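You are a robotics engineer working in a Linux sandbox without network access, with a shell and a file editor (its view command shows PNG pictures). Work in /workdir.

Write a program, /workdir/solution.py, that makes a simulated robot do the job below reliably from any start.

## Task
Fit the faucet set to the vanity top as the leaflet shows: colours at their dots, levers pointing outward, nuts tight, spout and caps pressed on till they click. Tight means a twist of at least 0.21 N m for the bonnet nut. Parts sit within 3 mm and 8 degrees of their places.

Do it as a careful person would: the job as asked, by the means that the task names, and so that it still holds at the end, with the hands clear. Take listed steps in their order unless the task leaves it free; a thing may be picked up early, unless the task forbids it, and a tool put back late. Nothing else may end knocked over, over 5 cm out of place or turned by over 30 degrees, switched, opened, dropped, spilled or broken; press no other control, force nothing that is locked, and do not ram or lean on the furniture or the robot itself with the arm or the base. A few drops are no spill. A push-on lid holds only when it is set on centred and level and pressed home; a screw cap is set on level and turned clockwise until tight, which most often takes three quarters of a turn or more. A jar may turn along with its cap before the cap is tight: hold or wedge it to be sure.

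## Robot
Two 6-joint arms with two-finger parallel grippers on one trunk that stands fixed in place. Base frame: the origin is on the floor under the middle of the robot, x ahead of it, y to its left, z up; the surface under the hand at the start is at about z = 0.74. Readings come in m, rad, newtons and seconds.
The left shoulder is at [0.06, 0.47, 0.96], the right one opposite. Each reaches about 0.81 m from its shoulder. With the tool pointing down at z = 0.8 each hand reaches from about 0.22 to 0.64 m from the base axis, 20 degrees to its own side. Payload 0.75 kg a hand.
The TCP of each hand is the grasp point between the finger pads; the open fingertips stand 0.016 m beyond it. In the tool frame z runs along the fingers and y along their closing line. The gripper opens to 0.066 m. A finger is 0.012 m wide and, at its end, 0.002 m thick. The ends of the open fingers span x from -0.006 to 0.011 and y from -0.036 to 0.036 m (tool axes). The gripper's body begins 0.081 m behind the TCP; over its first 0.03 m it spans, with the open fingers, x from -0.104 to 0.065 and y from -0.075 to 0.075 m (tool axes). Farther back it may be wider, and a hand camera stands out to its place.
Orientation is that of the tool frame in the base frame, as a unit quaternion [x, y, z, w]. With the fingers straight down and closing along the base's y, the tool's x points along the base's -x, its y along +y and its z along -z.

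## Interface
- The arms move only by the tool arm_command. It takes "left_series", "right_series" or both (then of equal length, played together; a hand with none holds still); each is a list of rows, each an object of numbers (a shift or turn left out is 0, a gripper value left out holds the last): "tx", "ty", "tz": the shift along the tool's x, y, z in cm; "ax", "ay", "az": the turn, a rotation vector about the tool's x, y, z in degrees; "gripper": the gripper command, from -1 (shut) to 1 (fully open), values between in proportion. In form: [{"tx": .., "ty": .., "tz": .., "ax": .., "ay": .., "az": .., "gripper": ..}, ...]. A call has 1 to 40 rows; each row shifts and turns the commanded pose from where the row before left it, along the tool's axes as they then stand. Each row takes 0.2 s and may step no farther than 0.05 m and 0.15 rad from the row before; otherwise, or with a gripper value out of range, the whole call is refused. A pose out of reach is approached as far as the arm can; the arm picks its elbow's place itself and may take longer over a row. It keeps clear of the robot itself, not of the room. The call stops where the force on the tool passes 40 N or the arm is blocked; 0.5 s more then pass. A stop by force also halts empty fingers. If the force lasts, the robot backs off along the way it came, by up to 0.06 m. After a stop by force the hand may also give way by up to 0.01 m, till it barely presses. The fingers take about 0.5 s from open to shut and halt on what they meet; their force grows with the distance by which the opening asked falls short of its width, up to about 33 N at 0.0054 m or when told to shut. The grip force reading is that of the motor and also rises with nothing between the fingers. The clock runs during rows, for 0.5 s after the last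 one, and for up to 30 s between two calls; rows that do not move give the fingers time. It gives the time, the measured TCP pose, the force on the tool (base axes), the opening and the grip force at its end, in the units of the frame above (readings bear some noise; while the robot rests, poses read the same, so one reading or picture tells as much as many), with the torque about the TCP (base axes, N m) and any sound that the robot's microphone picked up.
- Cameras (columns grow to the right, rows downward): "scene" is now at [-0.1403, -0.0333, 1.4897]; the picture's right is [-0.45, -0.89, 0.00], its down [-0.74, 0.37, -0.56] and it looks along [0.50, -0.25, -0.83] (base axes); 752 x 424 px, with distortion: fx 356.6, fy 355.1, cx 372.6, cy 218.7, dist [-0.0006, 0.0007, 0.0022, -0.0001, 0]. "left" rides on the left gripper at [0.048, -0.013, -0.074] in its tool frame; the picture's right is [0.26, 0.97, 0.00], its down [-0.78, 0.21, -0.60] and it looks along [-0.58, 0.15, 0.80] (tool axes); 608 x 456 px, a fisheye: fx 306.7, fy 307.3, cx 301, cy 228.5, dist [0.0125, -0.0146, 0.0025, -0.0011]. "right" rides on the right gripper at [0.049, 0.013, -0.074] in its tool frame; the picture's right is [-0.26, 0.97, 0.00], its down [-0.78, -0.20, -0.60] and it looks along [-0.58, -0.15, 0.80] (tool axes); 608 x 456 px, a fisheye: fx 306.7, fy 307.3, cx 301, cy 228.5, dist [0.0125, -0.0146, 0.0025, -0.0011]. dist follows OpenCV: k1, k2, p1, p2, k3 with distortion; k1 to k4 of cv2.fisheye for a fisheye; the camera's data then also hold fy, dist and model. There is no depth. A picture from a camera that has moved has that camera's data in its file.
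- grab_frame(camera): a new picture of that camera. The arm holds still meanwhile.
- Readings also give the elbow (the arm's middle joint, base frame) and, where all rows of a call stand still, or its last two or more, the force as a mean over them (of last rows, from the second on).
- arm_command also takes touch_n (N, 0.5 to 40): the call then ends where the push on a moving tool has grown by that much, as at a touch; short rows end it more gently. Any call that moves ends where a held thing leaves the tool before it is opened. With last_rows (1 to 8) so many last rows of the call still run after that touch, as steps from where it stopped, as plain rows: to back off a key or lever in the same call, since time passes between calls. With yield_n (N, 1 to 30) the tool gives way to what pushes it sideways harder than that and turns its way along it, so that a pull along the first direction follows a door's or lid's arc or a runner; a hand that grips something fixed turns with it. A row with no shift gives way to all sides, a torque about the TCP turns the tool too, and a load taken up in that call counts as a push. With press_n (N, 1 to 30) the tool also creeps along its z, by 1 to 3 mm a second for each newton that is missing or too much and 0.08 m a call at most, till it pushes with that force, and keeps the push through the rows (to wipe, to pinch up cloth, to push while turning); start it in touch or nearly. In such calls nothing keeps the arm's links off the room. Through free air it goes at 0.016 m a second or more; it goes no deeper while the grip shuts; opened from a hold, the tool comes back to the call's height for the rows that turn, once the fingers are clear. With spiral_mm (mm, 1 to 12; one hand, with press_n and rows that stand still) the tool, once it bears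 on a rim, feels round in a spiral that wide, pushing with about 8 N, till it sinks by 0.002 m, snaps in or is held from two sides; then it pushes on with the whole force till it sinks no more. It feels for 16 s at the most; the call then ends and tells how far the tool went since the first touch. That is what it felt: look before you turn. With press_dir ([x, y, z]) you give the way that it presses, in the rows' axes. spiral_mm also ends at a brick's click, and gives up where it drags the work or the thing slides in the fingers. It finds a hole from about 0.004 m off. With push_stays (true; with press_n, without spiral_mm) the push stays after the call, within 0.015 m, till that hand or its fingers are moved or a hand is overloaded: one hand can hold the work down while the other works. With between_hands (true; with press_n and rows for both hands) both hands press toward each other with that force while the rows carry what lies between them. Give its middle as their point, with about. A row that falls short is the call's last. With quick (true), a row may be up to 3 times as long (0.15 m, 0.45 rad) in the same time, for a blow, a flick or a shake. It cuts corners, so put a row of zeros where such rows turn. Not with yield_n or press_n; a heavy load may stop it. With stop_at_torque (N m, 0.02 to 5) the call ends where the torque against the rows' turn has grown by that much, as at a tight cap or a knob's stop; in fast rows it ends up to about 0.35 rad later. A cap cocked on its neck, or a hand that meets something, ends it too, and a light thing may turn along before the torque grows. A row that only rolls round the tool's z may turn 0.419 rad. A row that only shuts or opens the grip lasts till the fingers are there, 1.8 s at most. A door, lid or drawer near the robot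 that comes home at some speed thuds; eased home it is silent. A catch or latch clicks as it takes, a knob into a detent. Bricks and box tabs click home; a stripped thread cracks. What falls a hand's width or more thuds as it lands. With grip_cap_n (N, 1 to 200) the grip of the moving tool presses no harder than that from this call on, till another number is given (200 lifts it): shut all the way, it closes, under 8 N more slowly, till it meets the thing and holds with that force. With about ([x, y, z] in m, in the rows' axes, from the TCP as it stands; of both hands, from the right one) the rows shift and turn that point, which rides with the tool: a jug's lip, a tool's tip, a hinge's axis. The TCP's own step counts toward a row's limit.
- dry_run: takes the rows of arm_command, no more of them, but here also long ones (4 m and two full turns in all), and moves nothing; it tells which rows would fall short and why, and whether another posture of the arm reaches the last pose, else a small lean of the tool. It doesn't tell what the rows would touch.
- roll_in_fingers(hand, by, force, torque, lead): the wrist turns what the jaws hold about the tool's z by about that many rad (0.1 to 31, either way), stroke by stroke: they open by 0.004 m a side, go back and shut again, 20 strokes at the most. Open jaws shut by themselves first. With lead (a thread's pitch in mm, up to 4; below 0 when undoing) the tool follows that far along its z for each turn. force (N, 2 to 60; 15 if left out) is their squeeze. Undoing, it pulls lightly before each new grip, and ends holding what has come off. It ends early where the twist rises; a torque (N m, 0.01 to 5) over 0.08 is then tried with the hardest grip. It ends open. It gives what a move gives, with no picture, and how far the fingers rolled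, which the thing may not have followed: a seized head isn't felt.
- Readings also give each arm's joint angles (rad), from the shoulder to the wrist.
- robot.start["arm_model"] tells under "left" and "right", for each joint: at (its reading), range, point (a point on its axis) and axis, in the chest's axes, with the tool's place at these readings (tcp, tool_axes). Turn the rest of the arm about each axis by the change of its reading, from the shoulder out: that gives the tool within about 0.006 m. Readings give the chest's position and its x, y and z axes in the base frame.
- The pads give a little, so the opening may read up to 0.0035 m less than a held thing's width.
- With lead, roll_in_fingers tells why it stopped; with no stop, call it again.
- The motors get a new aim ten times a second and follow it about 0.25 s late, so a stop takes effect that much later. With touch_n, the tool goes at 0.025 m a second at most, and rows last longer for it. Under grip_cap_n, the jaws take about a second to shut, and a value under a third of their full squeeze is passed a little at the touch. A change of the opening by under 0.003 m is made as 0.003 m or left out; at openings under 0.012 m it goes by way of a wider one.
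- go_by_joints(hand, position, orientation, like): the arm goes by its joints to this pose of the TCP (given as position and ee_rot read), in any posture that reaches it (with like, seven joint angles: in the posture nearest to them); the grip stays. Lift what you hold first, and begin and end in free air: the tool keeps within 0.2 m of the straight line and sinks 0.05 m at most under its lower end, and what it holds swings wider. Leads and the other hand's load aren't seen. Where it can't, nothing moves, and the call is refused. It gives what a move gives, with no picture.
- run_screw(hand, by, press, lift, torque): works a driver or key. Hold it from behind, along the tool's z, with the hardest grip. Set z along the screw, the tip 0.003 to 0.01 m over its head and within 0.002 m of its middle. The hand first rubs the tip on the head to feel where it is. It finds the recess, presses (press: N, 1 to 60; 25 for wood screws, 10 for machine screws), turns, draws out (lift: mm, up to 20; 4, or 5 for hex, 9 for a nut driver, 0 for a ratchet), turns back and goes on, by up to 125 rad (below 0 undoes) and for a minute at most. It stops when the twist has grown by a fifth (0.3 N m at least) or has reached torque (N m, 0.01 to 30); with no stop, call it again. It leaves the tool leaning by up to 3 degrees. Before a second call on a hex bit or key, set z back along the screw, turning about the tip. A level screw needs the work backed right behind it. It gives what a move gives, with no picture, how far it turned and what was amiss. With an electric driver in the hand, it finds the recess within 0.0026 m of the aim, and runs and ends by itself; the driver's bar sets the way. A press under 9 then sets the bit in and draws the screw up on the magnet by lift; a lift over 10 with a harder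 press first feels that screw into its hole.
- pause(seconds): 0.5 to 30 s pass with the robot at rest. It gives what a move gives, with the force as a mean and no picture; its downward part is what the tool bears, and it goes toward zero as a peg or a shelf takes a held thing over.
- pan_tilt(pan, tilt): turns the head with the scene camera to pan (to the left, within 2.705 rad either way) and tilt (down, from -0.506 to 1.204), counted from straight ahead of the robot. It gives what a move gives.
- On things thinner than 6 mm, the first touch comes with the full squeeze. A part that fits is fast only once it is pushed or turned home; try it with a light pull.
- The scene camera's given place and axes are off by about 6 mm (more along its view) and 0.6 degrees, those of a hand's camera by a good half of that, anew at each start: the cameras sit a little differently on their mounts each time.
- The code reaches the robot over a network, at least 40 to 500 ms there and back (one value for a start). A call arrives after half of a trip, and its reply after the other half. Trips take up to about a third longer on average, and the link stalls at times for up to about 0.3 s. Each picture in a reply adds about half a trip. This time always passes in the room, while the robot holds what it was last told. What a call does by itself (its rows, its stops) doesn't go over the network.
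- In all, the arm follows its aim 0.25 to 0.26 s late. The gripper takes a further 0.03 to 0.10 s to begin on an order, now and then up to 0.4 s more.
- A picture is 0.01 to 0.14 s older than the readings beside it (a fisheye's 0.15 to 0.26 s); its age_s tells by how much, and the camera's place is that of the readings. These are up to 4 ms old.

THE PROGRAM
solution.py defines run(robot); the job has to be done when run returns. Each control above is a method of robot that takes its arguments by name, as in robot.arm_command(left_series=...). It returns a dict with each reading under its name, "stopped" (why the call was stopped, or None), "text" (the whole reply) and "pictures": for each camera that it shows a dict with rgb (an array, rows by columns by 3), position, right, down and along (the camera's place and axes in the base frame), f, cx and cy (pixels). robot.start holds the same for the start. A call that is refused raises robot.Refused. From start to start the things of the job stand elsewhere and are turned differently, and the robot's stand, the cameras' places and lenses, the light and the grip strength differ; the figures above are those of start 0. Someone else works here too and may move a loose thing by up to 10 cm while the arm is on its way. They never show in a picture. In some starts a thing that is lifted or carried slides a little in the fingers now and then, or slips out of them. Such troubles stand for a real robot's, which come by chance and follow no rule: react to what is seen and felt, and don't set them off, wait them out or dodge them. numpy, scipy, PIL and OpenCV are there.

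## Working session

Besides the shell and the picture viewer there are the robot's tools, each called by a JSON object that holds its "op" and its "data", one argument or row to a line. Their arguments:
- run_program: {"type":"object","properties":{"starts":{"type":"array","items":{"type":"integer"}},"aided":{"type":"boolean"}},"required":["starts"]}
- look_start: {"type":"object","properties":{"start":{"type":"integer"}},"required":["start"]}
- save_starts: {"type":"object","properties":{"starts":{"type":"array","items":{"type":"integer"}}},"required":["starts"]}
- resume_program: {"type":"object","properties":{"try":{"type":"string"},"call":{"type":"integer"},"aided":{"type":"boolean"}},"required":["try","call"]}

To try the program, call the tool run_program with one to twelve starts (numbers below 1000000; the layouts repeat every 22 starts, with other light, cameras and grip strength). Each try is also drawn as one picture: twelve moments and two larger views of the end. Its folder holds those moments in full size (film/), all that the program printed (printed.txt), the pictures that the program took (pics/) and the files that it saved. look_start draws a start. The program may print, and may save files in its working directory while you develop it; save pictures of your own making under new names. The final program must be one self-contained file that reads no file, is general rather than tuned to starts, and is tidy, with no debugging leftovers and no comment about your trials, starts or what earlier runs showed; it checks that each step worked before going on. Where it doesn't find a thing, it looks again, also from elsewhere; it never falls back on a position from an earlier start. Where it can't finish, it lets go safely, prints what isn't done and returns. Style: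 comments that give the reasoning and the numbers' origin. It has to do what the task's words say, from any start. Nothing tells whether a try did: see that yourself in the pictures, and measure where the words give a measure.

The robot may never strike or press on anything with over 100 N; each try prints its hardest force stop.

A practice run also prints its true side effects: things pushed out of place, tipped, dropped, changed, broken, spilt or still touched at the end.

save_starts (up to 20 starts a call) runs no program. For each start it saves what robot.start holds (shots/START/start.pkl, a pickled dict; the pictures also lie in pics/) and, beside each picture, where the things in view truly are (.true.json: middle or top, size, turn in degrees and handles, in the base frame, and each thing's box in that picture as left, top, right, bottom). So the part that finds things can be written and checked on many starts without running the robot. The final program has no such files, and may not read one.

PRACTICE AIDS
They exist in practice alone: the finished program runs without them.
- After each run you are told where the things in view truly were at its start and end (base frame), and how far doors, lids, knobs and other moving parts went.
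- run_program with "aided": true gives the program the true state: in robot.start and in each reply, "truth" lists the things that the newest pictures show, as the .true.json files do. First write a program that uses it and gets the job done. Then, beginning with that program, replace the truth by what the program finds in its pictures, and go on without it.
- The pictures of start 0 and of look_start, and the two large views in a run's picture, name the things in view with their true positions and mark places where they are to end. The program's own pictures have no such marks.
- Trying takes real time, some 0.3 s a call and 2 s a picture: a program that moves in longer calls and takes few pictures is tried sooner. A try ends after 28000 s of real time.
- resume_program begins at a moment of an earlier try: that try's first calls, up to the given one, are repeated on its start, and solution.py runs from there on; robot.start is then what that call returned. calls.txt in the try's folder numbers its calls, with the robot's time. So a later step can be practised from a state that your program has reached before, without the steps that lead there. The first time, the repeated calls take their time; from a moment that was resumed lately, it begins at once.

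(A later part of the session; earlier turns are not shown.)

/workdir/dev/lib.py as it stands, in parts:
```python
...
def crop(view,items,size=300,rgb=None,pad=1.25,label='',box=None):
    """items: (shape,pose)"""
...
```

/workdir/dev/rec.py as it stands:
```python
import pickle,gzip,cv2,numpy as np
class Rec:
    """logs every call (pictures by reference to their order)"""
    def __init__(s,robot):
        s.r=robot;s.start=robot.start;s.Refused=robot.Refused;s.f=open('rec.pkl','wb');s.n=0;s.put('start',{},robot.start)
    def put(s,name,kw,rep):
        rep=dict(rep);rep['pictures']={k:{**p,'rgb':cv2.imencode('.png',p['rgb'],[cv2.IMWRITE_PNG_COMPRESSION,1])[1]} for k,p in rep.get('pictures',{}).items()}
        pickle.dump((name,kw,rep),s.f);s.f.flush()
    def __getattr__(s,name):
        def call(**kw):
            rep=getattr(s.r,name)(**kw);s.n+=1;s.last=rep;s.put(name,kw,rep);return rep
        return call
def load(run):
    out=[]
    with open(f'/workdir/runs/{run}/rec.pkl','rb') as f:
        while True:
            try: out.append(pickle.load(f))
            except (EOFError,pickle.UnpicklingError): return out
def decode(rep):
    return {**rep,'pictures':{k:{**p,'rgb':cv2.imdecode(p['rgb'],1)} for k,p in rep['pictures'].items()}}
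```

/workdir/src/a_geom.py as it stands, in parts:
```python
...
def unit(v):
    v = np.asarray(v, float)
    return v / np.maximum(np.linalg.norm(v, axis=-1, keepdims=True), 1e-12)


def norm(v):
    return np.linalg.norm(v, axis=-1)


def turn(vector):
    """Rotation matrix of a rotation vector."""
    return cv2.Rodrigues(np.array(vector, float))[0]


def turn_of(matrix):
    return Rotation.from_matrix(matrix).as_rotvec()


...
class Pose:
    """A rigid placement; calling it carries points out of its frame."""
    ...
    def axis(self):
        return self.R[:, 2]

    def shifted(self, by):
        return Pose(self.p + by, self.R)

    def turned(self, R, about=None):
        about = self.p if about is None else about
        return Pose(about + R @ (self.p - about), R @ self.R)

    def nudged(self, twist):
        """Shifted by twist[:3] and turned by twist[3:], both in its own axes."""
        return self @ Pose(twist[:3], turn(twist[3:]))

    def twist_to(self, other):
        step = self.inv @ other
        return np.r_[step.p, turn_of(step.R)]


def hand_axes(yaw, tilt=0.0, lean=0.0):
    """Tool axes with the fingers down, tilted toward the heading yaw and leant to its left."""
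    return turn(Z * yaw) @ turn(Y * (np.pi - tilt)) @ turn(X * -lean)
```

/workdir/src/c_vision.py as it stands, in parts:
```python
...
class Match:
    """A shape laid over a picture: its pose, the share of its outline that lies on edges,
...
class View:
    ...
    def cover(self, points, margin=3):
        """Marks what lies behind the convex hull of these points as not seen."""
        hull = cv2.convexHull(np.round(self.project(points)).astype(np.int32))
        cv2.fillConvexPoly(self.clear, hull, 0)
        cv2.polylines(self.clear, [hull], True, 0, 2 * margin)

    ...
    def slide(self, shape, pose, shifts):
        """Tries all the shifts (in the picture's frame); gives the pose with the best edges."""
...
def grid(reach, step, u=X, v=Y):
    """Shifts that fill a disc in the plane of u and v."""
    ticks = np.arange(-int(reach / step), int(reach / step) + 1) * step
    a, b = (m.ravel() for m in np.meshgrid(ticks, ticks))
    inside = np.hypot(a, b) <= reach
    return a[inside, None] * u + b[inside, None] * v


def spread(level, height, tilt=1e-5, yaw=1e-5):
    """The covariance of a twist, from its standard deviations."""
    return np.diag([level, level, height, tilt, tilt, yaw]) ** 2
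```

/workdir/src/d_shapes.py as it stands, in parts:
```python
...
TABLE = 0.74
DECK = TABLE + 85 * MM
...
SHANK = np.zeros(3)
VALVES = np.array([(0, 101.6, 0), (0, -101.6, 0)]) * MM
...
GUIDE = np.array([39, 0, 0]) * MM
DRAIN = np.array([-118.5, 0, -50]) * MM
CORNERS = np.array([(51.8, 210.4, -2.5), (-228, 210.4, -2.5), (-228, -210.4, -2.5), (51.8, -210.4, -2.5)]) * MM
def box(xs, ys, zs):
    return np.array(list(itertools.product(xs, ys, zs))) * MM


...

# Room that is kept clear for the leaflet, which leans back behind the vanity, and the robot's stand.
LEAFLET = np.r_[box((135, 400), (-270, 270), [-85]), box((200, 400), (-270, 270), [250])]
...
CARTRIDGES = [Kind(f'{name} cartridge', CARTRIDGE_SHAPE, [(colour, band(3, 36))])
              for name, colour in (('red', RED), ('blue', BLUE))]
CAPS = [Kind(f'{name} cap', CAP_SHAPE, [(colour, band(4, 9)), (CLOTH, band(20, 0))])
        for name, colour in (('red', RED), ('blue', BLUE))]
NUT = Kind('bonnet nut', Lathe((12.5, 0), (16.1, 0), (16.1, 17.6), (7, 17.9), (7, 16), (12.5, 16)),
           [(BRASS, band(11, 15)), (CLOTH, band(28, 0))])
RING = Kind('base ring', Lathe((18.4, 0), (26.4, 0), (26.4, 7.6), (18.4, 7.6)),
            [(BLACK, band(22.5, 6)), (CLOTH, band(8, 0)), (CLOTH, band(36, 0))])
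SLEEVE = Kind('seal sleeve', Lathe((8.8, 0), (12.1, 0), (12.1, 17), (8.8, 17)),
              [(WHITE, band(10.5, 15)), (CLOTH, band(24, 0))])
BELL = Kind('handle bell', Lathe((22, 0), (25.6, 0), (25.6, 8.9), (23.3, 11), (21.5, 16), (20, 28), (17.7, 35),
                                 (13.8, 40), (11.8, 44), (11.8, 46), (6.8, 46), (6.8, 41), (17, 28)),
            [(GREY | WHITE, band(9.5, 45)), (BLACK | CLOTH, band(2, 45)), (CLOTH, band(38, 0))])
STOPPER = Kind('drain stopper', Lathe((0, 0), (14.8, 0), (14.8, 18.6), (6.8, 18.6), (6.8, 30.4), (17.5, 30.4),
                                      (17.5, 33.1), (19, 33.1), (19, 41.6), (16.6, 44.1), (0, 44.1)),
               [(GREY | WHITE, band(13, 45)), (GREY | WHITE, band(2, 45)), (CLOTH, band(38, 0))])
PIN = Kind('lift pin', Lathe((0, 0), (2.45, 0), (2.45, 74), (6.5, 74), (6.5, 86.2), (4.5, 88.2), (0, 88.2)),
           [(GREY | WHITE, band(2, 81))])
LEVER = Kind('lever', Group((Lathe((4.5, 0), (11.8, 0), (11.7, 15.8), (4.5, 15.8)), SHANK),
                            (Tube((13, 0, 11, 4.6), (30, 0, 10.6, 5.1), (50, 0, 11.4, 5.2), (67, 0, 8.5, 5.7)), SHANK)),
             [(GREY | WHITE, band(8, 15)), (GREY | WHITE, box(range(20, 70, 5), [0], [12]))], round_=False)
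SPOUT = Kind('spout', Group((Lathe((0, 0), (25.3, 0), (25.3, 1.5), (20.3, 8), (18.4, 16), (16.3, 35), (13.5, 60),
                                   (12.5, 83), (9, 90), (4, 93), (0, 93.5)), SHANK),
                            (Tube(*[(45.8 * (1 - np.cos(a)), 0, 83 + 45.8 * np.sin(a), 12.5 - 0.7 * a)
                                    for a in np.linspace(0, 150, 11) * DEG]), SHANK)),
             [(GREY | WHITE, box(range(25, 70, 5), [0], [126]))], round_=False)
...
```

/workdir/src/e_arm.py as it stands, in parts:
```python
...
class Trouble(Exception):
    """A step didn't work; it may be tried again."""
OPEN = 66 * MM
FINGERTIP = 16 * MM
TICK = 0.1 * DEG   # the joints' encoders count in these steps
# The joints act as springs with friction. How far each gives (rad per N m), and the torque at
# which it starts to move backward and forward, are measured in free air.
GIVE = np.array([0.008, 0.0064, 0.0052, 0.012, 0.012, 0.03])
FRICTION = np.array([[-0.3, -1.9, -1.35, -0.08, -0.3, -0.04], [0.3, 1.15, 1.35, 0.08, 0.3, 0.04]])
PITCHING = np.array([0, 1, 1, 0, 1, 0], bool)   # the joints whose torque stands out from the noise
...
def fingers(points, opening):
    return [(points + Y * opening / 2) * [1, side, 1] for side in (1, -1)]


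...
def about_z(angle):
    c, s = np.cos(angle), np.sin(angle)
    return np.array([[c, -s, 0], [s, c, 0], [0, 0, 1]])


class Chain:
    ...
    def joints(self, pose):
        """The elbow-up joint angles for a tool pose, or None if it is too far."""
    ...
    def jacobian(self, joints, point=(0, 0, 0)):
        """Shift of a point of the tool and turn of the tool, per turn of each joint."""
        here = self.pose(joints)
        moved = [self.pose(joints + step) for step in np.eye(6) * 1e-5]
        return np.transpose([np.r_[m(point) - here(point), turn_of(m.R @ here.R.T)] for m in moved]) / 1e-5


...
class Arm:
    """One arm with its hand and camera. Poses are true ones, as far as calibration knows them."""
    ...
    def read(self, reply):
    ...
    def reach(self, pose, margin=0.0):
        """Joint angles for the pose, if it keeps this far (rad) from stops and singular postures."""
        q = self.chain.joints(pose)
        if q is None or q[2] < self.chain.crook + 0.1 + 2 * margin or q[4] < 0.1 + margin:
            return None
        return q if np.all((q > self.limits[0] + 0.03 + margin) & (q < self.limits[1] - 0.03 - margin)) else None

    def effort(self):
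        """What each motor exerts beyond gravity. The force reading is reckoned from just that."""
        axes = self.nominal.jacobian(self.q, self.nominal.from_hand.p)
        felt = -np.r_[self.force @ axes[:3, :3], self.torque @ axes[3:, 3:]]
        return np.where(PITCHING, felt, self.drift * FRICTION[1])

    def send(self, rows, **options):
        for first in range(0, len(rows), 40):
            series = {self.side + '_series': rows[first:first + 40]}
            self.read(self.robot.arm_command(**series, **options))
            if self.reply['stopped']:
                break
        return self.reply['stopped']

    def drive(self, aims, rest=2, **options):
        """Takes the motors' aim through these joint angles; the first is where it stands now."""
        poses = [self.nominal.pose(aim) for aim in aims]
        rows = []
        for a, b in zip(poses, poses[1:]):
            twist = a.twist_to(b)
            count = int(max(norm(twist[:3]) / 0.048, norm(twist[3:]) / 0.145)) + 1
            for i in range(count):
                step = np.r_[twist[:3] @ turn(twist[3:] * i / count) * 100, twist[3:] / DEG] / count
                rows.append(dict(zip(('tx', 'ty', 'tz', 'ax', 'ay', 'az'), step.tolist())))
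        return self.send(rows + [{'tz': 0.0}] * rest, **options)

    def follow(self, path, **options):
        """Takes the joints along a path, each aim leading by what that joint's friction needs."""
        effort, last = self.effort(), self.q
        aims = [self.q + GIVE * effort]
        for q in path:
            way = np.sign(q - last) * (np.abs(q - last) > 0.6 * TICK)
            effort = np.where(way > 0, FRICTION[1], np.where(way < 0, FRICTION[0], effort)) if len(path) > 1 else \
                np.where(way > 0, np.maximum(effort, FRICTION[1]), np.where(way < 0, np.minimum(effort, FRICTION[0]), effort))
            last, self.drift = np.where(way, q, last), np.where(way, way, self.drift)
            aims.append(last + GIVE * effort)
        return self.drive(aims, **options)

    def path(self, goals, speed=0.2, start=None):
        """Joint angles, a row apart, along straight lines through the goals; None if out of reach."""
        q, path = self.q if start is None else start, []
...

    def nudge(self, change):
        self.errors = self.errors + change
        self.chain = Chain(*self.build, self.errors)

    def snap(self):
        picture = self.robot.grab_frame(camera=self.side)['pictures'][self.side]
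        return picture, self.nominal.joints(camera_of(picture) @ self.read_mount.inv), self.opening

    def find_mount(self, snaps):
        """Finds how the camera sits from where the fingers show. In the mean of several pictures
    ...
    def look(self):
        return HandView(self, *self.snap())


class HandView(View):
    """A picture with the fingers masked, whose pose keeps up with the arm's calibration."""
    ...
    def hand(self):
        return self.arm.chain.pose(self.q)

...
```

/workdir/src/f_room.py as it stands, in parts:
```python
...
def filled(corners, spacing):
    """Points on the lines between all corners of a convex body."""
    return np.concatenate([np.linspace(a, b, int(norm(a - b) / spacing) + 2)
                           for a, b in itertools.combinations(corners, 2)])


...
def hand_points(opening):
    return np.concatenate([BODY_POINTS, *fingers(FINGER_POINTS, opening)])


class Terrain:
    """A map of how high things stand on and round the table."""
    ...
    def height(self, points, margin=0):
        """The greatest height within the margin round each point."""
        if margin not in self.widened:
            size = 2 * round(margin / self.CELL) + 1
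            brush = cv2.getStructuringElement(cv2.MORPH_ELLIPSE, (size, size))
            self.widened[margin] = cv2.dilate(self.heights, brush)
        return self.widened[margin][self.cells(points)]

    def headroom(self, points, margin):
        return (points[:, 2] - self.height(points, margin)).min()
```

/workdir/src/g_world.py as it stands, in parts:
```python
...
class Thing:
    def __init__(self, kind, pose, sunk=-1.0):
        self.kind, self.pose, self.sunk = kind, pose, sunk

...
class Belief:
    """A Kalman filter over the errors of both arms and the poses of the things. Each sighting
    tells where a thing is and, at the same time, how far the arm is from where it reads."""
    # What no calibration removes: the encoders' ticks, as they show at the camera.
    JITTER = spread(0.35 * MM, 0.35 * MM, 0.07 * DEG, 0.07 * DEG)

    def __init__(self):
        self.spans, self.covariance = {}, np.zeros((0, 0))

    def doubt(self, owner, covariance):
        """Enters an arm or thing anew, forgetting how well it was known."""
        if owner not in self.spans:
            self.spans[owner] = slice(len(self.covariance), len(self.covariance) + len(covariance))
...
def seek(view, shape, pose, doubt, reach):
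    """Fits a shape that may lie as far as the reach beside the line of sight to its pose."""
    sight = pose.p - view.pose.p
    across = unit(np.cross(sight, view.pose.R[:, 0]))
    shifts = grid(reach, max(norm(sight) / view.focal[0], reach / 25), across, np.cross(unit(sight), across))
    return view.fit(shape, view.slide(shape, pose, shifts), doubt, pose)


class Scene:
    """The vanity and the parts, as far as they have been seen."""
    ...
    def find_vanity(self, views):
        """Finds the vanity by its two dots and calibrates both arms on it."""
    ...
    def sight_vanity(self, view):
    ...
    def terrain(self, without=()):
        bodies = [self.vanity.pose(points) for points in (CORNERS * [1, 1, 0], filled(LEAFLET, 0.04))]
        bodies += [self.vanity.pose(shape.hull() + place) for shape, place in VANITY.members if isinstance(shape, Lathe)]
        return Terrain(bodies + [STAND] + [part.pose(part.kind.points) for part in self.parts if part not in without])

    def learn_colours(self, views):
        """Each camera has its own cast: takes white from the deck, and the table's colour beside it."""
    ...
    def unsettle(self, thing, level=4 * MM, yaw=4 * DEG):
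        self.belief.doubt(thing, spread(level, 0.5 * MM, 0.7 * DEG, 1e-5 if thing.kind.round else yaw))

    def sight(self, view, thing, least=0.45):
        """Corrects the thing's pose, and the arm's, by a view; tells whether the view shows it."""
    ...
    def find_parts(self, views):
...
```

```bash
cd /workdir && python3 - <<'EOF'
s=open('src/e_arm.py').read()
a=s.index("    def effort(self):");b=s.index("    def nudge(self, change)")
s=s[:a]+'''    def effort(self):
        """What each motor exerts beyond gravity. The force reading is reckoned from just that."""
        axes = self.nominal.jacobian(self.q, self.nominal.from_hand.p)
        felt = -np.r_[self.force @ axes[:3, :3], self.torque @ axes[3:, 3:]]
        return np.where(PITCHING, felt, 0.7 * self.drift * FRICTION[1])

    def send(self, rows, **options):
        for first in range(0, len(rows), 40):
            series = {self.side + '_series': rows[first:first + 40]}
            self.read(self.robot.arm_command(**series, **options))
            if self.reply['stopped']:
                break
        return self.reply['stopped']

    def drive(self, aims, rest=2, **options):
        """Takes the motors' aim through these joint angles; the first is where it stands now."""
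        poses = [self.nominal.pose(aim) for aim in aims]
        rows = []
        for a, b in zip(poses, poses[1:]):
            twist = a.twist_to(b)
            count = int(max(norm(twist[:3]) / 0.048, norm(twist[3:]) / 0.145)) + 1
            for i in range(count):
                step = np.r_[twist[:3] @ turn(twist[3:] * i / count) * 100, twist[3:] / DEG] / count
                rows.append(dict(zip(('tx', 'ty', 'tz', 'ax', 'ay', 'az'), step.tolist())))
        stopped = self.send(rows + [{'tz': 0.0}] * rest, **options)
        if stopped and not options:
            raise Trouble(f'the {self.side} hand was stopped: {stopped}')
        return stopped

    def follow(self, path, steady=False, **options):
        """Takes the joints along a path, each aim leading by what that joint's friction needs.
        In a steady move, a joint that goes on as before is taken to have its lead already."""
        effort, last = self.effort(), self.q
        aims = [self.q + GIVE * effort]
        for q in path:
            way = np.sign(q - last) * (np.abs(q - last) > 0.0007)
            starts = (way != 0) & ((way != self.drift) | (not steady))
            effort = np.where(starts, np.where(way > 0, FRICTION[1], FRICTION[0]) * (0.7 if steady else 1), effort)
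            last, self.drift = np.where(way, q, last), np.where(way, way, self.drift)
            aims.append(last + GIVE * effort)
        return self.drive(aims, **options)

    def line(self, start, goal, speed):
        """Joint angles, a row apart, along a straight line."""
        twist = start.twist_to(goal)
        count = int(max(norm(twist[:3]) / (ROW * speed), norm(twist[3:]) / 0.1)) + 1
        path = [self.reach(start.nudged(twist * (i + 1) / count)) for i in range(count)]
        if any(q is None for q in path):
            raise Trouble(f'the {self.side} hand cannot reach')
        return path

    def sweep(self, start, end, speed=0.17):
        """Joint angles, a row apart, with all joints turning evenly."""
        places = [self.chain.pose(q).p for q in np.linspace(start, end, 5)]
        count = int(max(norm(np.diff(places, axis=0)).sum() / (ROW * speed), norm((end - start)[3:]) / 0.125)) + 2
        return list(np.linspace(start, end, count)[1:])

    def move(self, goal, speed=0.08, **options):
        return self.follow(self.line(self.pose, goal, speed), **options)

    def inch(self, step, aside, point):
        """A short step of the hand that also shifts a point of it aside. That is left to the
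        wrist, which has far less friction than shoulder and elbow."""
        path = np.array(self.line(self.pose, self.pose.shifted(step), 0.015))
        slopes = self.chain.jacobian(self.q, point)[:2, 3:5]
        path[:, 3:5] += np.linalg.solve(slopes.T @ slopes + 0.003 * np.eye(2), slopes.T @ aside[:2])
        self.follow(path, steady=True)

    def ease(self, goal, point, within=0.5 * MM):
        """Comes down to the goal from above, so that the friction stays the same, and steers a
        point of the tool onto its place."""
        for above in (9 * MM, 5 * MM):
            off = goal(point) - self.pose(point)
            if norm(off[:2]) > 2.5 * MM or off[2] < -above - 4 * MM or norm(self.pose.twist_to(goal)[3:]) > 1.2 * DEG:
                self.move(goal.shifted(Z * above))
        for _ in range(7):
            off = goal(point) - self.pose(point)
            trace('ease', self, off)
            if norm(off[:2]) < within and off[2] > -1 * MM:
                break
            self.inch(Z * min(0.8 * off[2], 0), 0.8 * off, point)

    def open(self, opening=OPEN):
        self.send([{'gripper': float(min(2 * opening / OPEN - 1, 1))}] + [{'tz': 0.0}] * 2)

    def shut(self, force):
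        self.send([{'gripper': -1.0}] + [{'tz': 0.0}] * 3, grip_cap_n=float(force))

'''+s[b:]
s=s.replace("TICK = 0.1 * DEG   # the joints' encoders count in these steps\n","ROW = 0.2   # seconds\n")
open('src/e_arm.py','w').write(s)
s=open('src/d_shapes.py').read()
s+='''

class Handling:
    """How a kind of part is handled: the height and width (mm) at which it is gripped, the
    squeeze (N), how far along the fingers it is held, and the heights of its foot over its
    place's when it is seated, when the close fit begins, and when it is clear of all."""

    def __init__(self, height, width, force, depth, seat, gate, clear):
        self.height, self.width, self.force = height * MM, width * MM, force
        self.pad = np.array([4, 0, depth]) * MM
        self.seat, self.gate, self.clear = seat * MM, gate * MM, clear * MM


HANDLING = {**dict.fromkeys(CARTRIDGES, Handling(54, 8.8, 30, 9, 6, 28, 28)),
            NUT: Handling(10, 32.2, 30, 10, 16, 28, 78),
            RING: Handling(4.5, 52.8, 3, 13, 0, 2, 78),
            SLEEVE: Handling(11, 24.2, 6, 12, 2, 44, 44),
            BELL: Handling(22, 41.5, 20, 10, 7.6, 10, 78),
            LEVER: Handling(9, 23.6, 30, 11, 53.6, 78, 78),
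            **dict.fromkeys(CAPS, Handling(7.5, 17.8, 15, 12, 69.4, 78, 78)),
            STOPPER: Handling(37.5, 38, 25, 12, -30.4, 0, 0),
            PIN: Handling(80, 13, 25, 9, 0, 30, 30),
            SPOUT: Handling(85, 25, 33, 8, 7.6, 44, 44)}
'''
open('src/d_shapes.py','w').write(s)
s=open('src/g_world.py').read()
s=s.replace("for points in (CORNERS * [1, 1, 0], filled(LEAFLET, 0.04))]","for points in (*RIMS, BASIN, filled(LEAFLET, 0.04))]")
s=s.replace("JITTER = spread(0.35 * MM, 0.35 * MM, 0.07 * DEG, 0.07 * DEG)","JITTER = spread(0.25 * MM, 0.3 * MM, 0.07 * DEG, 0.07 * DEG)")
open('src/g_world.py','w').write(s)
s=open('src/d_shapes.py').read()
s=s.replace("# Room that is kept","""RIMS = [box(xs, ys, [0]) for xs, ys in (((-66, 52), (-210, 210)), ((-228, -171), (-210, 210)),
                                        ((-228, 52), (108, 210)), ((-228, 52), (-210, -108)))]
BASIN = box((-171, -66), (-108, 108), [-50])
# Room that is kept""")
open('src/d_shapes.py','w').write(s)
EOF
cat > src/k_plan.py <<'EOF'
# ---------------------------------------------------------------- planning

def cloud_of(arm):
    """Points of the hand and of what it holds."""
    points = hand_points(arm.opening)
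    return points if arm.load is None else np.r_[points, arm.held(arm.load.kind.points)]


def ascent(arm, pose, level):
    """Joint angles from the pose up to a level, as plumb as the arm's reach allows."""
    inward, path = unit((arm.shoulder - pose.p) * [1, 1, 0]), [arm.chain.joints(pose)]
    rise = max(level - pose.p[2], 0)
    for step in np.diff(np.linspace(0, rise, int(np.ceil(rise / 0.025)) + 1)):
        pose = pose.shifted(Z * step)
        for _ in range(30):
            if arm.reach(pose, 0.03) is not None:
                break
            pose = pose.shifted(inward * 4 * MM)
        else:
            return path
        path.append(arm.reach(pose))
    return path


def route(arm, goal, terrain):
    """The lowest way up, across and down to the goal that clears everything."""
    if arm.reach(goal) is None:
        raise Trouble(f'the {arm.side} hand cannot reach')
    cloud = cloud_of(arm)
    for level in np.arange(TABLE + 0.05, TABLE + 0.45, 0.03):
        up, down = ascent(arm, arm.pose, level), ascent(arm, goal, level)
        across = arm.sweep(up[-1], down[-1])
        if all(terrain.headroom(arm.chain.pose(q)(cloud), 20 * MM) > 18 * MM for q in [up[-1]] + across):
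            return up[1:] + across + down[-2::-1]
    raise Trouble(f'the {arm.side} hand finds no free way')


def strain(arm, q):
    """What a posture costs: a nearly straight elbow or wrist steers badly."""
    return (3 * max(0, 0.9 - q[2] + arm.chain.crook) ** 2 + 3 * max(0, 0.6 - q[4]) ** 2
            + 0.3 * q[3] ** 2 + 0.06 * q[5] ** 2)


def rate(arm, hand, cloud, terrain, rise):
    """The cost of having the hand there and drawing it straight up; infinite if it can't be."""
    low, high = (arm.reach(hand.shifted(Z * height), 0.04) for height in (-5 * MM, rise))
    if low is None or high is None:
        return np.inf
    points = hand(cloud)
    if terrain.headroom(points, 2 * MM) < 0:
        return np.inf
    return strain(arm, high) + sum(cost for margin, cost in ((4 * MM, 2), (8 * MM, 0.7), (20 * MM, 0.2))
                                   if terrain.headroom(points, margin) < 0)


def grasp_of(kind, tilt, yaw):
    """The hand's pose in the frame of a part that it grips across its axis."""
    R = hand_axes(yaw, tilt)
    return Pose(Z * HANDLING[kind].height - R @ HANDLING[kind].pad, R)


def gape(kind):
    return min(HANDLING[kind].width + 13 * MM, OPEN)


class Stop:
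    """A pose in which a part rests, and how far the hand has to rise from there."""

    def __init__(self, pose, rise, any_yaw=False):
        self.pose, self.rise, self.any_yaw = pose, rise, any_yaw


class Carry:
    """A way to take a part somewhere: the arm, its grasp, and the part's pose at the end."""

    def __init__(self, cost=np.inf, arm=None, grasp=None, end=None):
        self.cost, self.arm, self.grasp, self.end = cost, arm, grasp, end


TURNS = [Pose(R=turn(Z * yaw * DEG)) for yaw in range(0, 360, 15)]


def plan_carry(arm, kind, start, end, terrain):
    """The best single carry of an upright part between two stops."""
    cloud, best = hand_points(gape(kind)), Carry()
    itself = Terrain([kind.points + (0.3, 0, TABLE)])
    offsets = (0,) if kind is SPOUT else (0, -20, 20, -40, 40)
    yaws = (0,) if kind.round else [side + offset for side in (0, 180) for offset in offsets]
    for tilt, yaw in itertools.product(np.array([0, 8, -8, 16, -16, 24, -24, 32, -32, 40]) * DEG, yaws):
        grasp = grasp_of(kind, tilt, yaw * DEG)
        cost = 2 * tilt ** 2 + 0.5 * abs(tilt) + np.sin(yaw * DEG) ** 2
        if cost > best.cost or itself.headroom(grasp(BODY_POINTS) + (0.3, 0, TABLE), 4 * MM) < 0:
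            continue
        ways = []
        for stop, free in ((start, kind.round), (end, kind.round or end.any_yaw)):
            turns = TURNS if free else TURNS[:1]
            costs = [rate(arm, stop.pose @ way @ grasp, cloud, terrain, stop.rise) for way in turns]
            ways.append(turns[np.argmin(costs)])
            cost += min(costs)
            if cost >= best.cost:
                break
        else:
            best = Carry(cost, arm, ways[0] @ grasp, end.pose @ ways[1] @ ways[0].inv)
    return best


def viewpoint(arm, target, distance, yaw=0.0, tilt=0.0, lean=0.0):
    """A hand pose that has the target in the part of the picture beyond the fingertips; tilted
    further where the arm is too short."""
    bearing = arm.bearing(target)
    for more in np.arange(0, 80, 3) * DEG:
        R = turn(about_z(bearing)[:, 1] * -more) @ hand_axes(bearing + yaw, tilt, lean)
        pose = Pose(target - R @ (arm.mount.p + distance * unit([-0.25, 0, 1])), R)
        if arm.reach(pose, 0.12) is not None:
            return pose
    return None
EOF
cat > src/m_job.py <<'EOF'
# ---------------------------------------------------------------- the job

def in_hand_doubt(held, pad):
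    """How a part may sit otherwise than thought: the fingers centre it between them, but it can
    slide along them and swing about their closing line."""
    frame = held.inv @ Pose(pad)
    carry = block_diag(frame.R, frame.R)
    carry[:3, 3:] = np.cross(frame.p, frame.R.T).T
    return carry @ np.diag([1.5 * MM, 0.8 * MM, 1.5 * MM, 1.5 * DEG, 3 * DEG, 1.5 * DEG]) ** 2 @ carry.T


class Job:
    def __init__(self, robot):
        self.robot = robot
        self.right, self.left = self.arms = Arm(robot, 'right'), Arm(robot, 'left')
        self.scene = Scene(self.arms)

    # ---- getting about

    @staticmethod
    def rest_pose(arm):
        return Pose(arm.shoulder + (0.24, 0, 0.12), hand_axes(0))

    def travel(self, arm, goal):
        for other in self.arms:
            if other is not arm and norm(other.pose.p - self.rest_pose(other).p) > 0.05:
                other.follow(route(other, self.rest_pose(other), self.scene.terrain([other.load])))
        arm.follow(route(arm, goal, self.scene.terrain([arm.load])))

    # ---- looking

    def survey(self):
        views = []
        tours = {self.right: [(0.48, -0.15, 0.42, -20, 0, 0), (0.42, -0.25, 0.45, -35, 0, 0),
                              (0.47, -0.33, 0.40, 20, 5, -15), (0.42, -0.4, 0.42, 50, 0, 0)],
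                 self.left: [(0.3, 0, 0.36, 20, -15, 10), (0.38, -0.15, 0.42, -20, 0, 0), (0.42, -0.2, 0.45, 25, 0, 0)]}
        self.left.move(self.rest_pose(self.left), 0.17)
        for arm, tour in tours.items():
            snaps = []
            for x, y, distance, *angles in tour:
                goal = viewpoint(arm, np.array([x, y, TABLE]), distance, *np.multiply(angles, DEG))
                arm.follow(arm.sweep(arm.q, arm.reach(goal)))
                snaps.append(arm.snap())
            if arm is self.right:
                arm.follow(arm.sweep(arm.q, arm.reach(self.rest_pose(arm))))
            arm.find_mount(snaps)
            views += [HandView(arm, *snap) for snap in snaps]
        self.scene.find_vanity(views)
        for arm, side in ((self.left, 1), (self.right, -1)):
            for x, y, yaw in ((-0.17, 0.29, 0), (0.04, 0.3, 25), (0.08, 0.42, -10), (-0.15, 0.43, 10)):
                target = self.scene.vanity.pose((x, side * y, TABLE - DECK))
                self.travel(arm, viewpoint(arm, target, 0.35, side * yaw * DEG, -12 * DEG))
                views.append(arm.look())
                self.scene.sight_vanity(views[-1])
        self.scene.learn_colours(views)
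        self.scene.find_parts(views)

    def look_in_hand(self, arm):
        """Measures how the part sits in the fingers."""
        part, view = arm.load, arm.look()
        shape, pad = part.kind.shape, HANDLING[part.kind].pad
        doubt, best = in_hand_doubt(arm.held, pad), Match(None)
        shifts = grid(6 * MM, 0.6 * MM, view.hand.R[:, 0], view.hand.R[:, 2])
        for pivot in (None, 0, 6, -6, 12, -12, 20, -20):
            pose = view.hand @ arm.held.turned(turn(Y * (pivot or 0) * DEG), pad)
            pose = pose if pivot is None else view.slide(shape, pose, shifts)
            match = view.fit(shape, pose, doubt, reaches=(5, 3, 2, 1.5, 1.2))
            best = match if match.score > best.score + 0.03 else best
        trace('hand', view, part, best)
        if best.score < 0.35:
            raise Trouble(f'the {part.kind.name} is not seen in the hand')
        arm.held = view.hand.inv @ best.pose
        view.cover(best.pose(part.kind.points))
        self.scene.sight_vanity(view)

    # ---- carrying

    def stop_of(self, part):
        handling = HANDLING[part.kind]
        drawn = {LEVER: 20 * MM, SPOUT: 45 * MM}.get(part.kind, max(part.sunk, 0))
        return Stop(part.pose, max(drawn + 10 * MM, min(part.kind.top - handling.height, 30 * MM) + 20 * MM))

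    def pick(self, part, carry):
        arm, handling = carry.arm, HANDLING[part.kind]
        rise = self.stop_of(part).rise
        arm.open()
        for _ in range(3):
            hover = (part.pose @ carry.grasp).shifted(Z * rise)
            terrain = self.scene.terrain([part])
            if terrain.headroom(hover(hand_points(OPEN)), 8 * MM) < 8 * MM:
                arm.open(gape(part.kind))
            self.travel(arm, hover)
            before = part.pose.p
            self.scene.unsettle(part)
            if not self.scene.sight(arm.look(), part, 0.35):
                raise Trouble(f'the {part.kind.name} is not where it was')
            if norm(part.pose.p - before) < 15 * MM:
                break
        arm.open(gape(part.kind))
        arm.ease(part.pose @ carry.grasp, handling.pad, 0.8 * MM)
        held = arm.pose.inv @ part.pose
        arm.shut(handling.force)
        trace('shut', arm, part)
        if not -6 * MM < arm.opening - handling.width < 4 * MM:
            raise Trouble(f'the {part.kind.name} was missed')
        arm.load, arm.held = part, held.shifted(-Y * held(Z * handling.height)[1])
        arm.move(arm.pose.shifted(Z * rise), 0.04)
        trace('lifted', arm, part)
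        part.sunk = -1.0

    def poise(self, arm, end, height):
        """Brings the part's foot to that height over its place, plumb above it."""
        above = end.shifted(Z * height)
        self.travel(arm, above.shifted(Z * 16 * MM) @ arm.held.inv)
        self.look_in_hand(arm)
        arm.ease(above @ arm.held.inv, arm.held.p, 0.4 * MM)

    def lower(self, arm, end, gate, push=4.0):
        """Lets the part down in short steps until it bears; gives its foot's height over its place."""
        free = arm.force[2]
        for _ in range(30):
            off = end.p - arm.pose(arm.held.p)
            trace('lower', arm, off)
            if arm.force[2] > free + push or off[2] > 4 * MM:
                break
            arm.inch(-Z * np.clip(2 * MM - off[2], 3 * MM, 6 * MM), 0.7 * off * (-off[2] > gate), arm.held.p)
        return -off[2]

    def release(self, arm):
        part = arm.load
        part.pose, arm.load = arm.pose @ arm.held, None
        arm.drive([arm.q + GIVE * arm.effort(), arm.q])
        arm.open(gape(part.kind))

    def spots(self, part, terrain):
        """Free level places on the table and the vanity's rim, those between the arms first."""
        radius = norm(part.kind.points[:, :2]).max()
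        points = self.scene.vanity.pose(box(range(-200, 41, 20), range(-490, 491, 20), [0]))
        points[:, 2] = terrain.height(points)
        level = (abs(points[:, 2] - TABLE) < MM) | (abs(points[:, 2] - DECK) < MM) & (
            abs(abs(self.scene.vanity.pose.inv(points)[:, 1]) - 0.17) < 5 * MM)
        return points[level & (terrain.height(points, round(radius + 20 * MM, 2)) < points[:, 2] + MM)]

    def plan(self, part, end):
        """The first carry of the best way to bring the part to its place, and whether it ends there."""
        terrain, start = self.scene.terrain([part]), self.stop_of(part)
        direct = plan_carry(self.right, part.kind, start, end, terrain)
        best, total = direct, direct.cost
        arm = min(self.arms, key=lambda arm: norm(arm.shoulder - part.pose.p))
        spots = sorted(self.spots(part, terrain),
                       key=lambda spot: sum((norm(spot - a.shoulder) - 0.45) ** 2 for a in (arm, self.right)))
        for spot in spots[:24:3]:
            if total < 2.0:
                break
            stop = Stop(Pose(spot), 40 * MM, any_yaw=True)
            first = plan_carry(arm, part.kind, start, stop, terrain)
            if first.cost + 1.5 < total:
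                cost = first.cost + 1.5 + plan_carry(self.right, part.kind, Stop(first.end, 40 * MM), end, terrain).cost
                if cost < total:
                    best, total = first, cost
        trace('plan', part, best, total, direct.cost)
        if total == np.inf:
            raise Trouble(f'no way was found to carry the {part.kind.name}')
        return best, best is direct

    def fetch(self, part, seat, clear):
        """Brings the part over its seat in the right hand, by way of the table if need be."""
        for _ in range(3):
            carry, last = self.plan(part, Stop(seat, clear + 22 * MM))
            self.pick(part, carry)
            self.poise(carry.arm, carry.end, clear * last + 3 * MM)
            if last:
                return carry.end
            self.lower(carry.arm, carry.end, 0, 2.0)
            self.release(carry.arm)
            part.pose = Pose([*part.pose.p[:2], carry.end.p[2]], carry.end.R)
        raise Trouble(f'the {part.kind.name} could not be brought over')

    def fit(self, kind, place, yaw=0.0):
        arm, handling = self.right, HANDLING[kind]
        seat = self.scene.vanity.pose @ Pose(place + Z * handling.seat, turn(Z * yaw))
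        part = min((part for part in self.scene.parts if part.kind is kind and not part.fitted),
                   key=lambda part: norm(part.pose.p - seat.p))
        end = self.fetch(part, seat, handling.clear - handling.seat)
        self.lower(arm, end, handling.gate - handling.seat)
        trace('down', self, part, end)
        self.release(arm)
        part.fitted = True
        arm.move(arm.pose.shifted(Z * 30 * MM))
        trace('done', self, part, end)


STEPS = [(CARTRIDGES[0], VALVES[0]), (CARTRIDGES[1], VALVES[1]), (NUT, VALVES[0]), (NUT, VALVES[1]),
         (RING, VALVES[1]), (RING, VALVES[0]), (RING, SHANK), (SLEEVE, SHANK), (BELL, VALVES[0]), (BELL, VALVES[1]),
         (LEVER, VALVES[0], np.pi / 2), (LEVER, VALVES[1], -np.pi / 2), (CAPS[0], VALVES[0]), (CAPS[1], VALVES[1]),
         (STOPPER, DRAIN), (PIN, GUIDE), (SPOUT, SHANK, np.pi)]
EOF
sed -i 's/self.kind, self.pose, self.sunk = kind, pose, sunk/self.kind, self.pose, self.sunk, self.fitted = kind, pose, sunk, False/' src/g_world.py
cat > dev/tr.py <<'EOF'
import rec,time,traceback
TR={'ims':[],'n':0}
def f1(v): return '('+' '.join('%.1f'%x for x in np.ravel(v))+')'
def keep(view,items,label):
    os.makedirs('tr',exist_ok=True);TR['n']+=1
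    cv2.imwrite('tr/%03d_%03d.png'%(TR['r'].n,TR['n']),crop(view,items,250,label='%d %s'%(TR['r'].n,label),pad=1.6))
def trace(w,*a):
    n=TR['r'].n
    if w!=TR.get('last') and TR.get('last') in('ease','lower'): print()
    if w in('ease','lower'):
        if w!=TR.get('last'): print(n,' ',w,end=' ')
        print(f1(-a[1]*1000)+'%.0f'%a[0].force[2],end=' ')
    elif w=='hunt': pass
    elif w=='sight':
        v,t,m=a
        if TR.get('go'): print(n,'  sight',t.kind.name,'%.2f/%.2f'%(m.score,m.seen),f1((m.pose.p-t.pose.p)*1000));keep(v,[(t.shape,m.pose)],'see %.2f'%m.score)
    elif w=='hand':
        v,t,m=a;h=v.arm.held;g=v.hand.inv@(m.pose or v.hand@h);c=Z*HANDLING[t.kind].height
        print(n,'  hand %.2f/%.2f'%(m.score,m.seen),f1(g(c)*1000),'d',f1((g(c)-h(c))*1000),'rot',f1(turn_of(g.R@h.R.T)/DEG),'w%.1f'%(v.opening*1000));keep(v,[(t.kind.shape,v.hand@g)],'hand %.2f'%m.score)
    elif w in('shut','lifted'): print(n,' ',w,'%.1f of %.1f'%(a[0].opening*1000,HANDLING[a[1].kind].width*1000),a[0].reply[a[0].side+'_grip_force'],f1(a[0].force))
    elif w=='plan':
        p,c=a[:2];print(n,'PLAN',p.kind.name,f1(p.pose.p*1000),'cost',f1(a[2:]),'t%.0f'%time.process_time(),end=' ')
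        print(*((c.arm.side,'tilt %.0f'%(np.arcsin(-c.grasp.R[2,0])/DEG),'q',f1(c.arm.chain.joints(p.pose@c.grasp)),f1(c.arm.chain.joints(c.end@c.grasp)),'to',f1(c.end.p*1000)) if c.arm else ()))
    elif w in HOOK: HOOK[w](*a)
    else: print(n,' ',w,*[f1(x) if isinstance(x,(np.ndarray,float)) else x for x in a])
    TR['last']=w
HOOK={}
def said(arm): return ' / '.join(l for l in arm.reply['text'].split('\n') if not l.startswith(('left_','right_','chest','head','clock','right joints','left joints')))
def begin(robot):
    cv2.setNumThreads(1);TR['r']=rec.Rec(robot);sys.stdout=open('out.txt','w',buffering=1);return TR['r'],int(os.getcwd().split('start')[-1].split('_')[0])
EOF
cat > solution.py <<'EOF'
exec(open('/workdir/dev/lib.py').read());exec(open('/workdir/dev/tr.py').read())
def down(job,part,end):
    a=job.right
    if part.kind is NUT:
        for i in range(2):
            a.read(a.robot.roll_in_fingers(hand='right',by=8.0,force=15,torque=0.3,lead=1.5));print('ROLL',said(a),f1((a.pose(a.held.p)-end.p)*1000),a.torque)
            if a.reply['stopped']: break
def done(job,part,end):
    a=job.right;a.open();v=a.look();m=seek(v,part.kind.shape,end,spread(.002,.004,.05),.01);print('  done %.2f'%m.score,f1((m.pose.p-end.p)*1000),f1(m.pose.axis[:2]/DEG));keep(v,[(part.kind.shape,m.pose)],'done')
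HOOK.update(down=down,done=done)
def run(robot):
    robot,st=begin(robot)
    try:
        job=Job(robot);job.survey();TR['go']=1;print(len(job.scene.parts),'parts',job.scene.vanity.pose.p)
        for step in STEPS[:4] if st==12 else [STEPS[i] for i in (14,6,7,15,16)]: job.fit(*step)
    except Exception: traceback.print_exc(file=sys.stdout)
EOF
```

```text
(no output)
```

{"op": "run_program", "data": {
  "starts": [12,18]
}}

```text
start 12: the program ran to its end; ended at 66 s after 36 calls; force stops 0; side effects: none; picture: runs/011_start12/film.png
truly, at the start (base frame, m): red-banded cartridge middle [0.565, -0.164, 0.782], turned -81.0 degrees; handle bell middle [0.446, 0.003, 0.763], turned -108.0 degrees; faucet lever middle [0.477, -0.632, 0.766], turned -86.0 degrees; blue-banded cartridge middle [0.547, -0.045, 0.782], turned -81.0 degrees; handle bell middle [0.38, -0.724, 0.763], turned -94.0 degrees; faucet lever middle [0.557, -0.627, 0.766], turned -86.0 degrees; base ring middle [0.372, -0.09, 0.744], turned -59.0 degrees; base ring middle [0.259, -0.59, 0.744], turned -69.0 degrees; base ring middle [0.33, 0.017, 0.744], turned -67.0 degrees; seal sleeve middle [0.255, -0.048, 0.749], turned -120.0 degrees; lift pin middle [0.556, -0.105, 0.79], turned -81.0 degrees; drain stopper middle [0.425, -0.826, 0.762], turned -75.0 degrees; bonnet nut middle [0.46, -0.103, 0.749], turned -67.0 degrees; red index cap middle [0.249, -0.686, 0.747], turned -78.0 degrees; bonnet nut middle [0.36, -0.633, 0.749], turned -100.0 degrees; blue index cap middle [0.392, 0.117, 0.747], turned -88.0 degrees
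truly, at the end (base frame, m): red-banded cartridge middle [0.565, -0.164, 0.782], turned -81.0 degrees; handle bell middle [0.446, 0.003, 0.763], turned -108.0 degrees; blue-banded cartridge middle [0.547, -0.045, 0.782], turned -81.0 degrees; handle bell middle [0.38, -0.724, 0.763], turned -94.0 degrees; base ring middle [0.372, -0.09, 0.744], turned -59.0 degrees; base ring middle [0.33, 0.017, 0.744], turned -67.0 degrees; seal sleeve middle [0.255, -0.048, 0.749], turned -120.0 degrees; lift pin middle [0.556, -0.105, 0.79], turned -81.0 degrees; drain stopper middle [0.425, -0.826, 0.762], turned -75.0 degrees; bonnet nut middle [0.46, -0.103, 0.749], turned -67.0 degrees; red index cap middle [0.249, -0.686, 0.747], turned -78.0 degrees; blue index cap middle [0.392, 0.117, 0.747], turned -88.0 degrees; faucet spout middle [0.525, -0.729, 0.829], turned -86.0 degrees; drilled block middle [0.556, -0.105, 0.754], turned -81.0 degrees; leaflet middle [0.766, -0.414, 0.873], turned -92.0 degrees

start 18: the program ran to its end; ended at 156 s after 87 calls; force stops 0; side effects: none; picture: runs/011_start18/film.png
truly, at the start (base frame, m): red-banded cartridge middle [0.532, -0.11, 0.782], turned -76.0 degrees; handle bell middle [0.411, 0.004, 0.763], turned -67.0 degrees; faucet lever middle [0.525, -0.682, 0.766], turned -116.0 degrees; blue-banded cartridge middle [0.503, 0.006, 0.782], turned -76.0 degrees; handle bell middle [0.361, -0.726, 0.763], turned -85.0 degrees; base ring middle [0.313, -0.096, 0.744], turned -105.0 degrees; base ring middle [0.278, -0.61, 0.744], turned -81.0 degrees; base ring middle [0.287, 0.05, 0.744], turned -102.0 degrees; seal sleeve middle [0.262, -0.033, 0.749], turned -75.0 degrees; lift pin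 middle [0.518, -0.052, 0.79], turned -76.0 degrees; drain stopper middle [0.337, -0.814, 0.762], turned -119.0 degrees; bonnet nut middle [0.423, -0.108, 0.749], turned -110.0 degrees; red index cap middle [0.255, -0.767, 0.747], turned -67.0 degrees; blue index cap middle [0.382, 0.068, 0.747], turned -95.0 degrees; faucet spout middle [0.519, -0.79, 0.829], turned -116.0 degrees; drilled block middle [0.518, -0.052, 0.754], turned -76.0 degrees
truly, at the end (base frame, m): red-banded cartridge middle [0.532, -0.11, 0.782], turned -76.0 degrees; handle bell middle [0.411, 0.004, 0.763], turned -67.0 degrees; faucet lever middle [0.525, -0.682, 0.766], turned -116.0 degrees; blue-banded cartridge middle [0.503, 0.006, 0.782], turned -76.0 degrees; handle bell middle [0.361, -0.726, 0.763], turned -85.0 degrees; faucet lever middle [0.596, -0.717, 0.766], turned -116.0 degrees; base ring middle [0.478, -0.35, 0.829], turned 179.0 degrees; base ring middle [0.278, -0.61, 0.744], turned -81.0 degrees; base ring middle [0.287, 0.05, 0.744], turned -102.0 degrees; seal sleeve middle [0.262, -0.033, 0.749], turned -75.0 degrees; lift pin middle [0.518, -0.052, 0.79], turned -76.0 degrees; drain stopper middle [0.36, -0.349, 0.77], turned -75.0 degrees; bonnet nut middle [0.423, -0.108, 0.749], turned -110.0 degrees; red index cap middle [0.255, -0.767, 0.747], turned -67.0 degrees; bonnet nut middle [0.367, -0.62, 0.749], turned -75.0 degrees; blue index cap middle [0.382, 0.068, 0.747], turned -95.0 degrees
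```

```bash
cd /workdir && cat runs/011_start12/out.txt runs/011_start18/out.txt
```

```text
19 parts [ 0.47 -0.35  0.83]
33 PLAN red cartridge (554.1 -126.0 746.5) cost (0.5 0.5) t8 right tilt 16 q (0.6 0.9 1.0 0.1 0.9 -0.0) (0.5 0.3 1.7 0.1 0.8 -0.0) to (473.2 -252.6 831.0)
36   sight red cartridge 0.16/1.00 (-10.6 2.8 -1.0)
Traceback (most recent call last):
  File "solution.py", line 15, in run
    for step in STEPS[:4] if st==12 else [STEPS[i] for i in (14,6,7,15,16)]: job.fit(*step)
                                                                             ~~~~~~~^^^^^^^
  File "/workdir/src/m_job.py", line 184, in fit
    end = self.fetch(part, seat, handling.clear - handling.seat)
  File "/workdir/src/m_job.py", line 170, in fetch
    self.pick(part, carry)
    ~~~~~~~~~^^^^^^^^^^^^^
  File "/workdir/src/m_job.py", line 96, in pick
    raise Trouble(f'the {part.kind.name} is not where it was')
<run_path>.Trouble: the red cartridge is not where it was
19 parts [ 0.48 -0.35  0.82]
33 PLAN drain stopper (336.5 -816.8 740.3) cost (0.0 0.0) t9 right tilt 0 q (-0.9 0.6 1.7 -0.0 0.9 -0.1) (0.4 0.3 2.2 -0.0 0.7 0.4) to (360.1 -350.4 744.6)
36   sight drain stopper 0.74/1.00 (0.3 0.4 2.7)
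39   ease (-0.1 -0.7 6.8)4 (0.5 -0.4 1.5)4 (0.7 -0.0 -0.3)4 
42   shut 36.6 of 38.0 22.6 (-1.0 1.2 4.0)
43   lifted 36.6 of 38.0 22.7 (1.1 -1.7 -7.4)
45   hand 0.78/0.81 (3.3 -0.1 9.5) d (-1.3 -0.1 -2.2) rot (0.0 -0.0 -0.0) w36.6
47   ease (-0.4 -1.0 5.9)4 (-0.1 -0.0 0.8)4 
48   lower (-0.1 -0.0 34.2)4 (0.5 0.5 29.0)4 (1.0 0.6 23.4)4 (1.0 0.7 16.9)4 (1.0 0.9 10.1)4 (1.6 1.0 3.5)4 (2.8 1.4 2.5)18 
  done 0.77 (0.6 0.9 3.5) (0.8 -0.2)
59 PLAN base ring (313.6 -95.6 740.2) cost (0.3 0.3) t10 right tilt -8 q (1.0 0.7 1.5 -0.1 1.0 -0.5) (0.3 0.6 1.5 -0.0 1.2 0.0) to (478.6 -350.4 825.0)
62   sight base ring 0.70/1.00 (0.4 -0.2 1.0)
65   ease (0.0 1.7 7.6)4 (0.3 1.8 2.5)4 (0.4 1.9 2.1)3 (0.4 -0.3 -0.0)3 
69   shut 50.8 of 52.8 4.2 (-2.6 -4.7 3.0)
70   lifted 50.8 of 52.8 3.8 (0.5 1.5 -7.3)
72   hand 0.68/0.90 (4.0 -0.0 13.8) d (0.2 -0.0 0.8) rot (-0.9 0.4 -0.1) w50.8
74   ease (0.2 -0.9 2.7)-1 (0.3 -1.3 0.4)3 (-0.1 -1.0 0.1)1 (-0.1 -1.0 0.0)0 (-0.1 -1.0 0.0)0 (-0.2 0.4 0.0)-1 (0.1 -0.6 0.1)-1 
81   lower (0.3 -0.6 80.6)-1 (2.0 -0.1 78.3)4 
  done 0.75 (0.6 -0.0 0.9) (-1.1 -0.3)
87 PLAN seal sleeve (262.4 -32.3 739.9) cost (inf inf) t12 
Traceback (most recent call last):
  File "solution.py", line 15, in run
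    for step in STEPS[:4] if st==12 else [STEPS[i] for i in (14,6,7,15,16)]: job.fit(*step)
                                                                             ~~~~~~~^^^^^^^
  File "/workdir/src/m_job.py", line 184, in fit
    end = self.fetch(part, seat, handling.clear - handling.seat)
  File "/workdir/src/m_job.py", line 169, in fetch
    carry, last = self.plan(part, Stop(seat, clear + 22 * MM))
                  ~~~~~~~~~^^^^^^^^^^^^^^^^^^^^^^^^^^^^^^^^^^^
  File "/workdir/src/m_job.py", line 163, in plan
    raise Trouble(f'no way was found to carry the {part.kind.name}')
<run_path>.Trouble: no way was found to carry the seal sleeve
```

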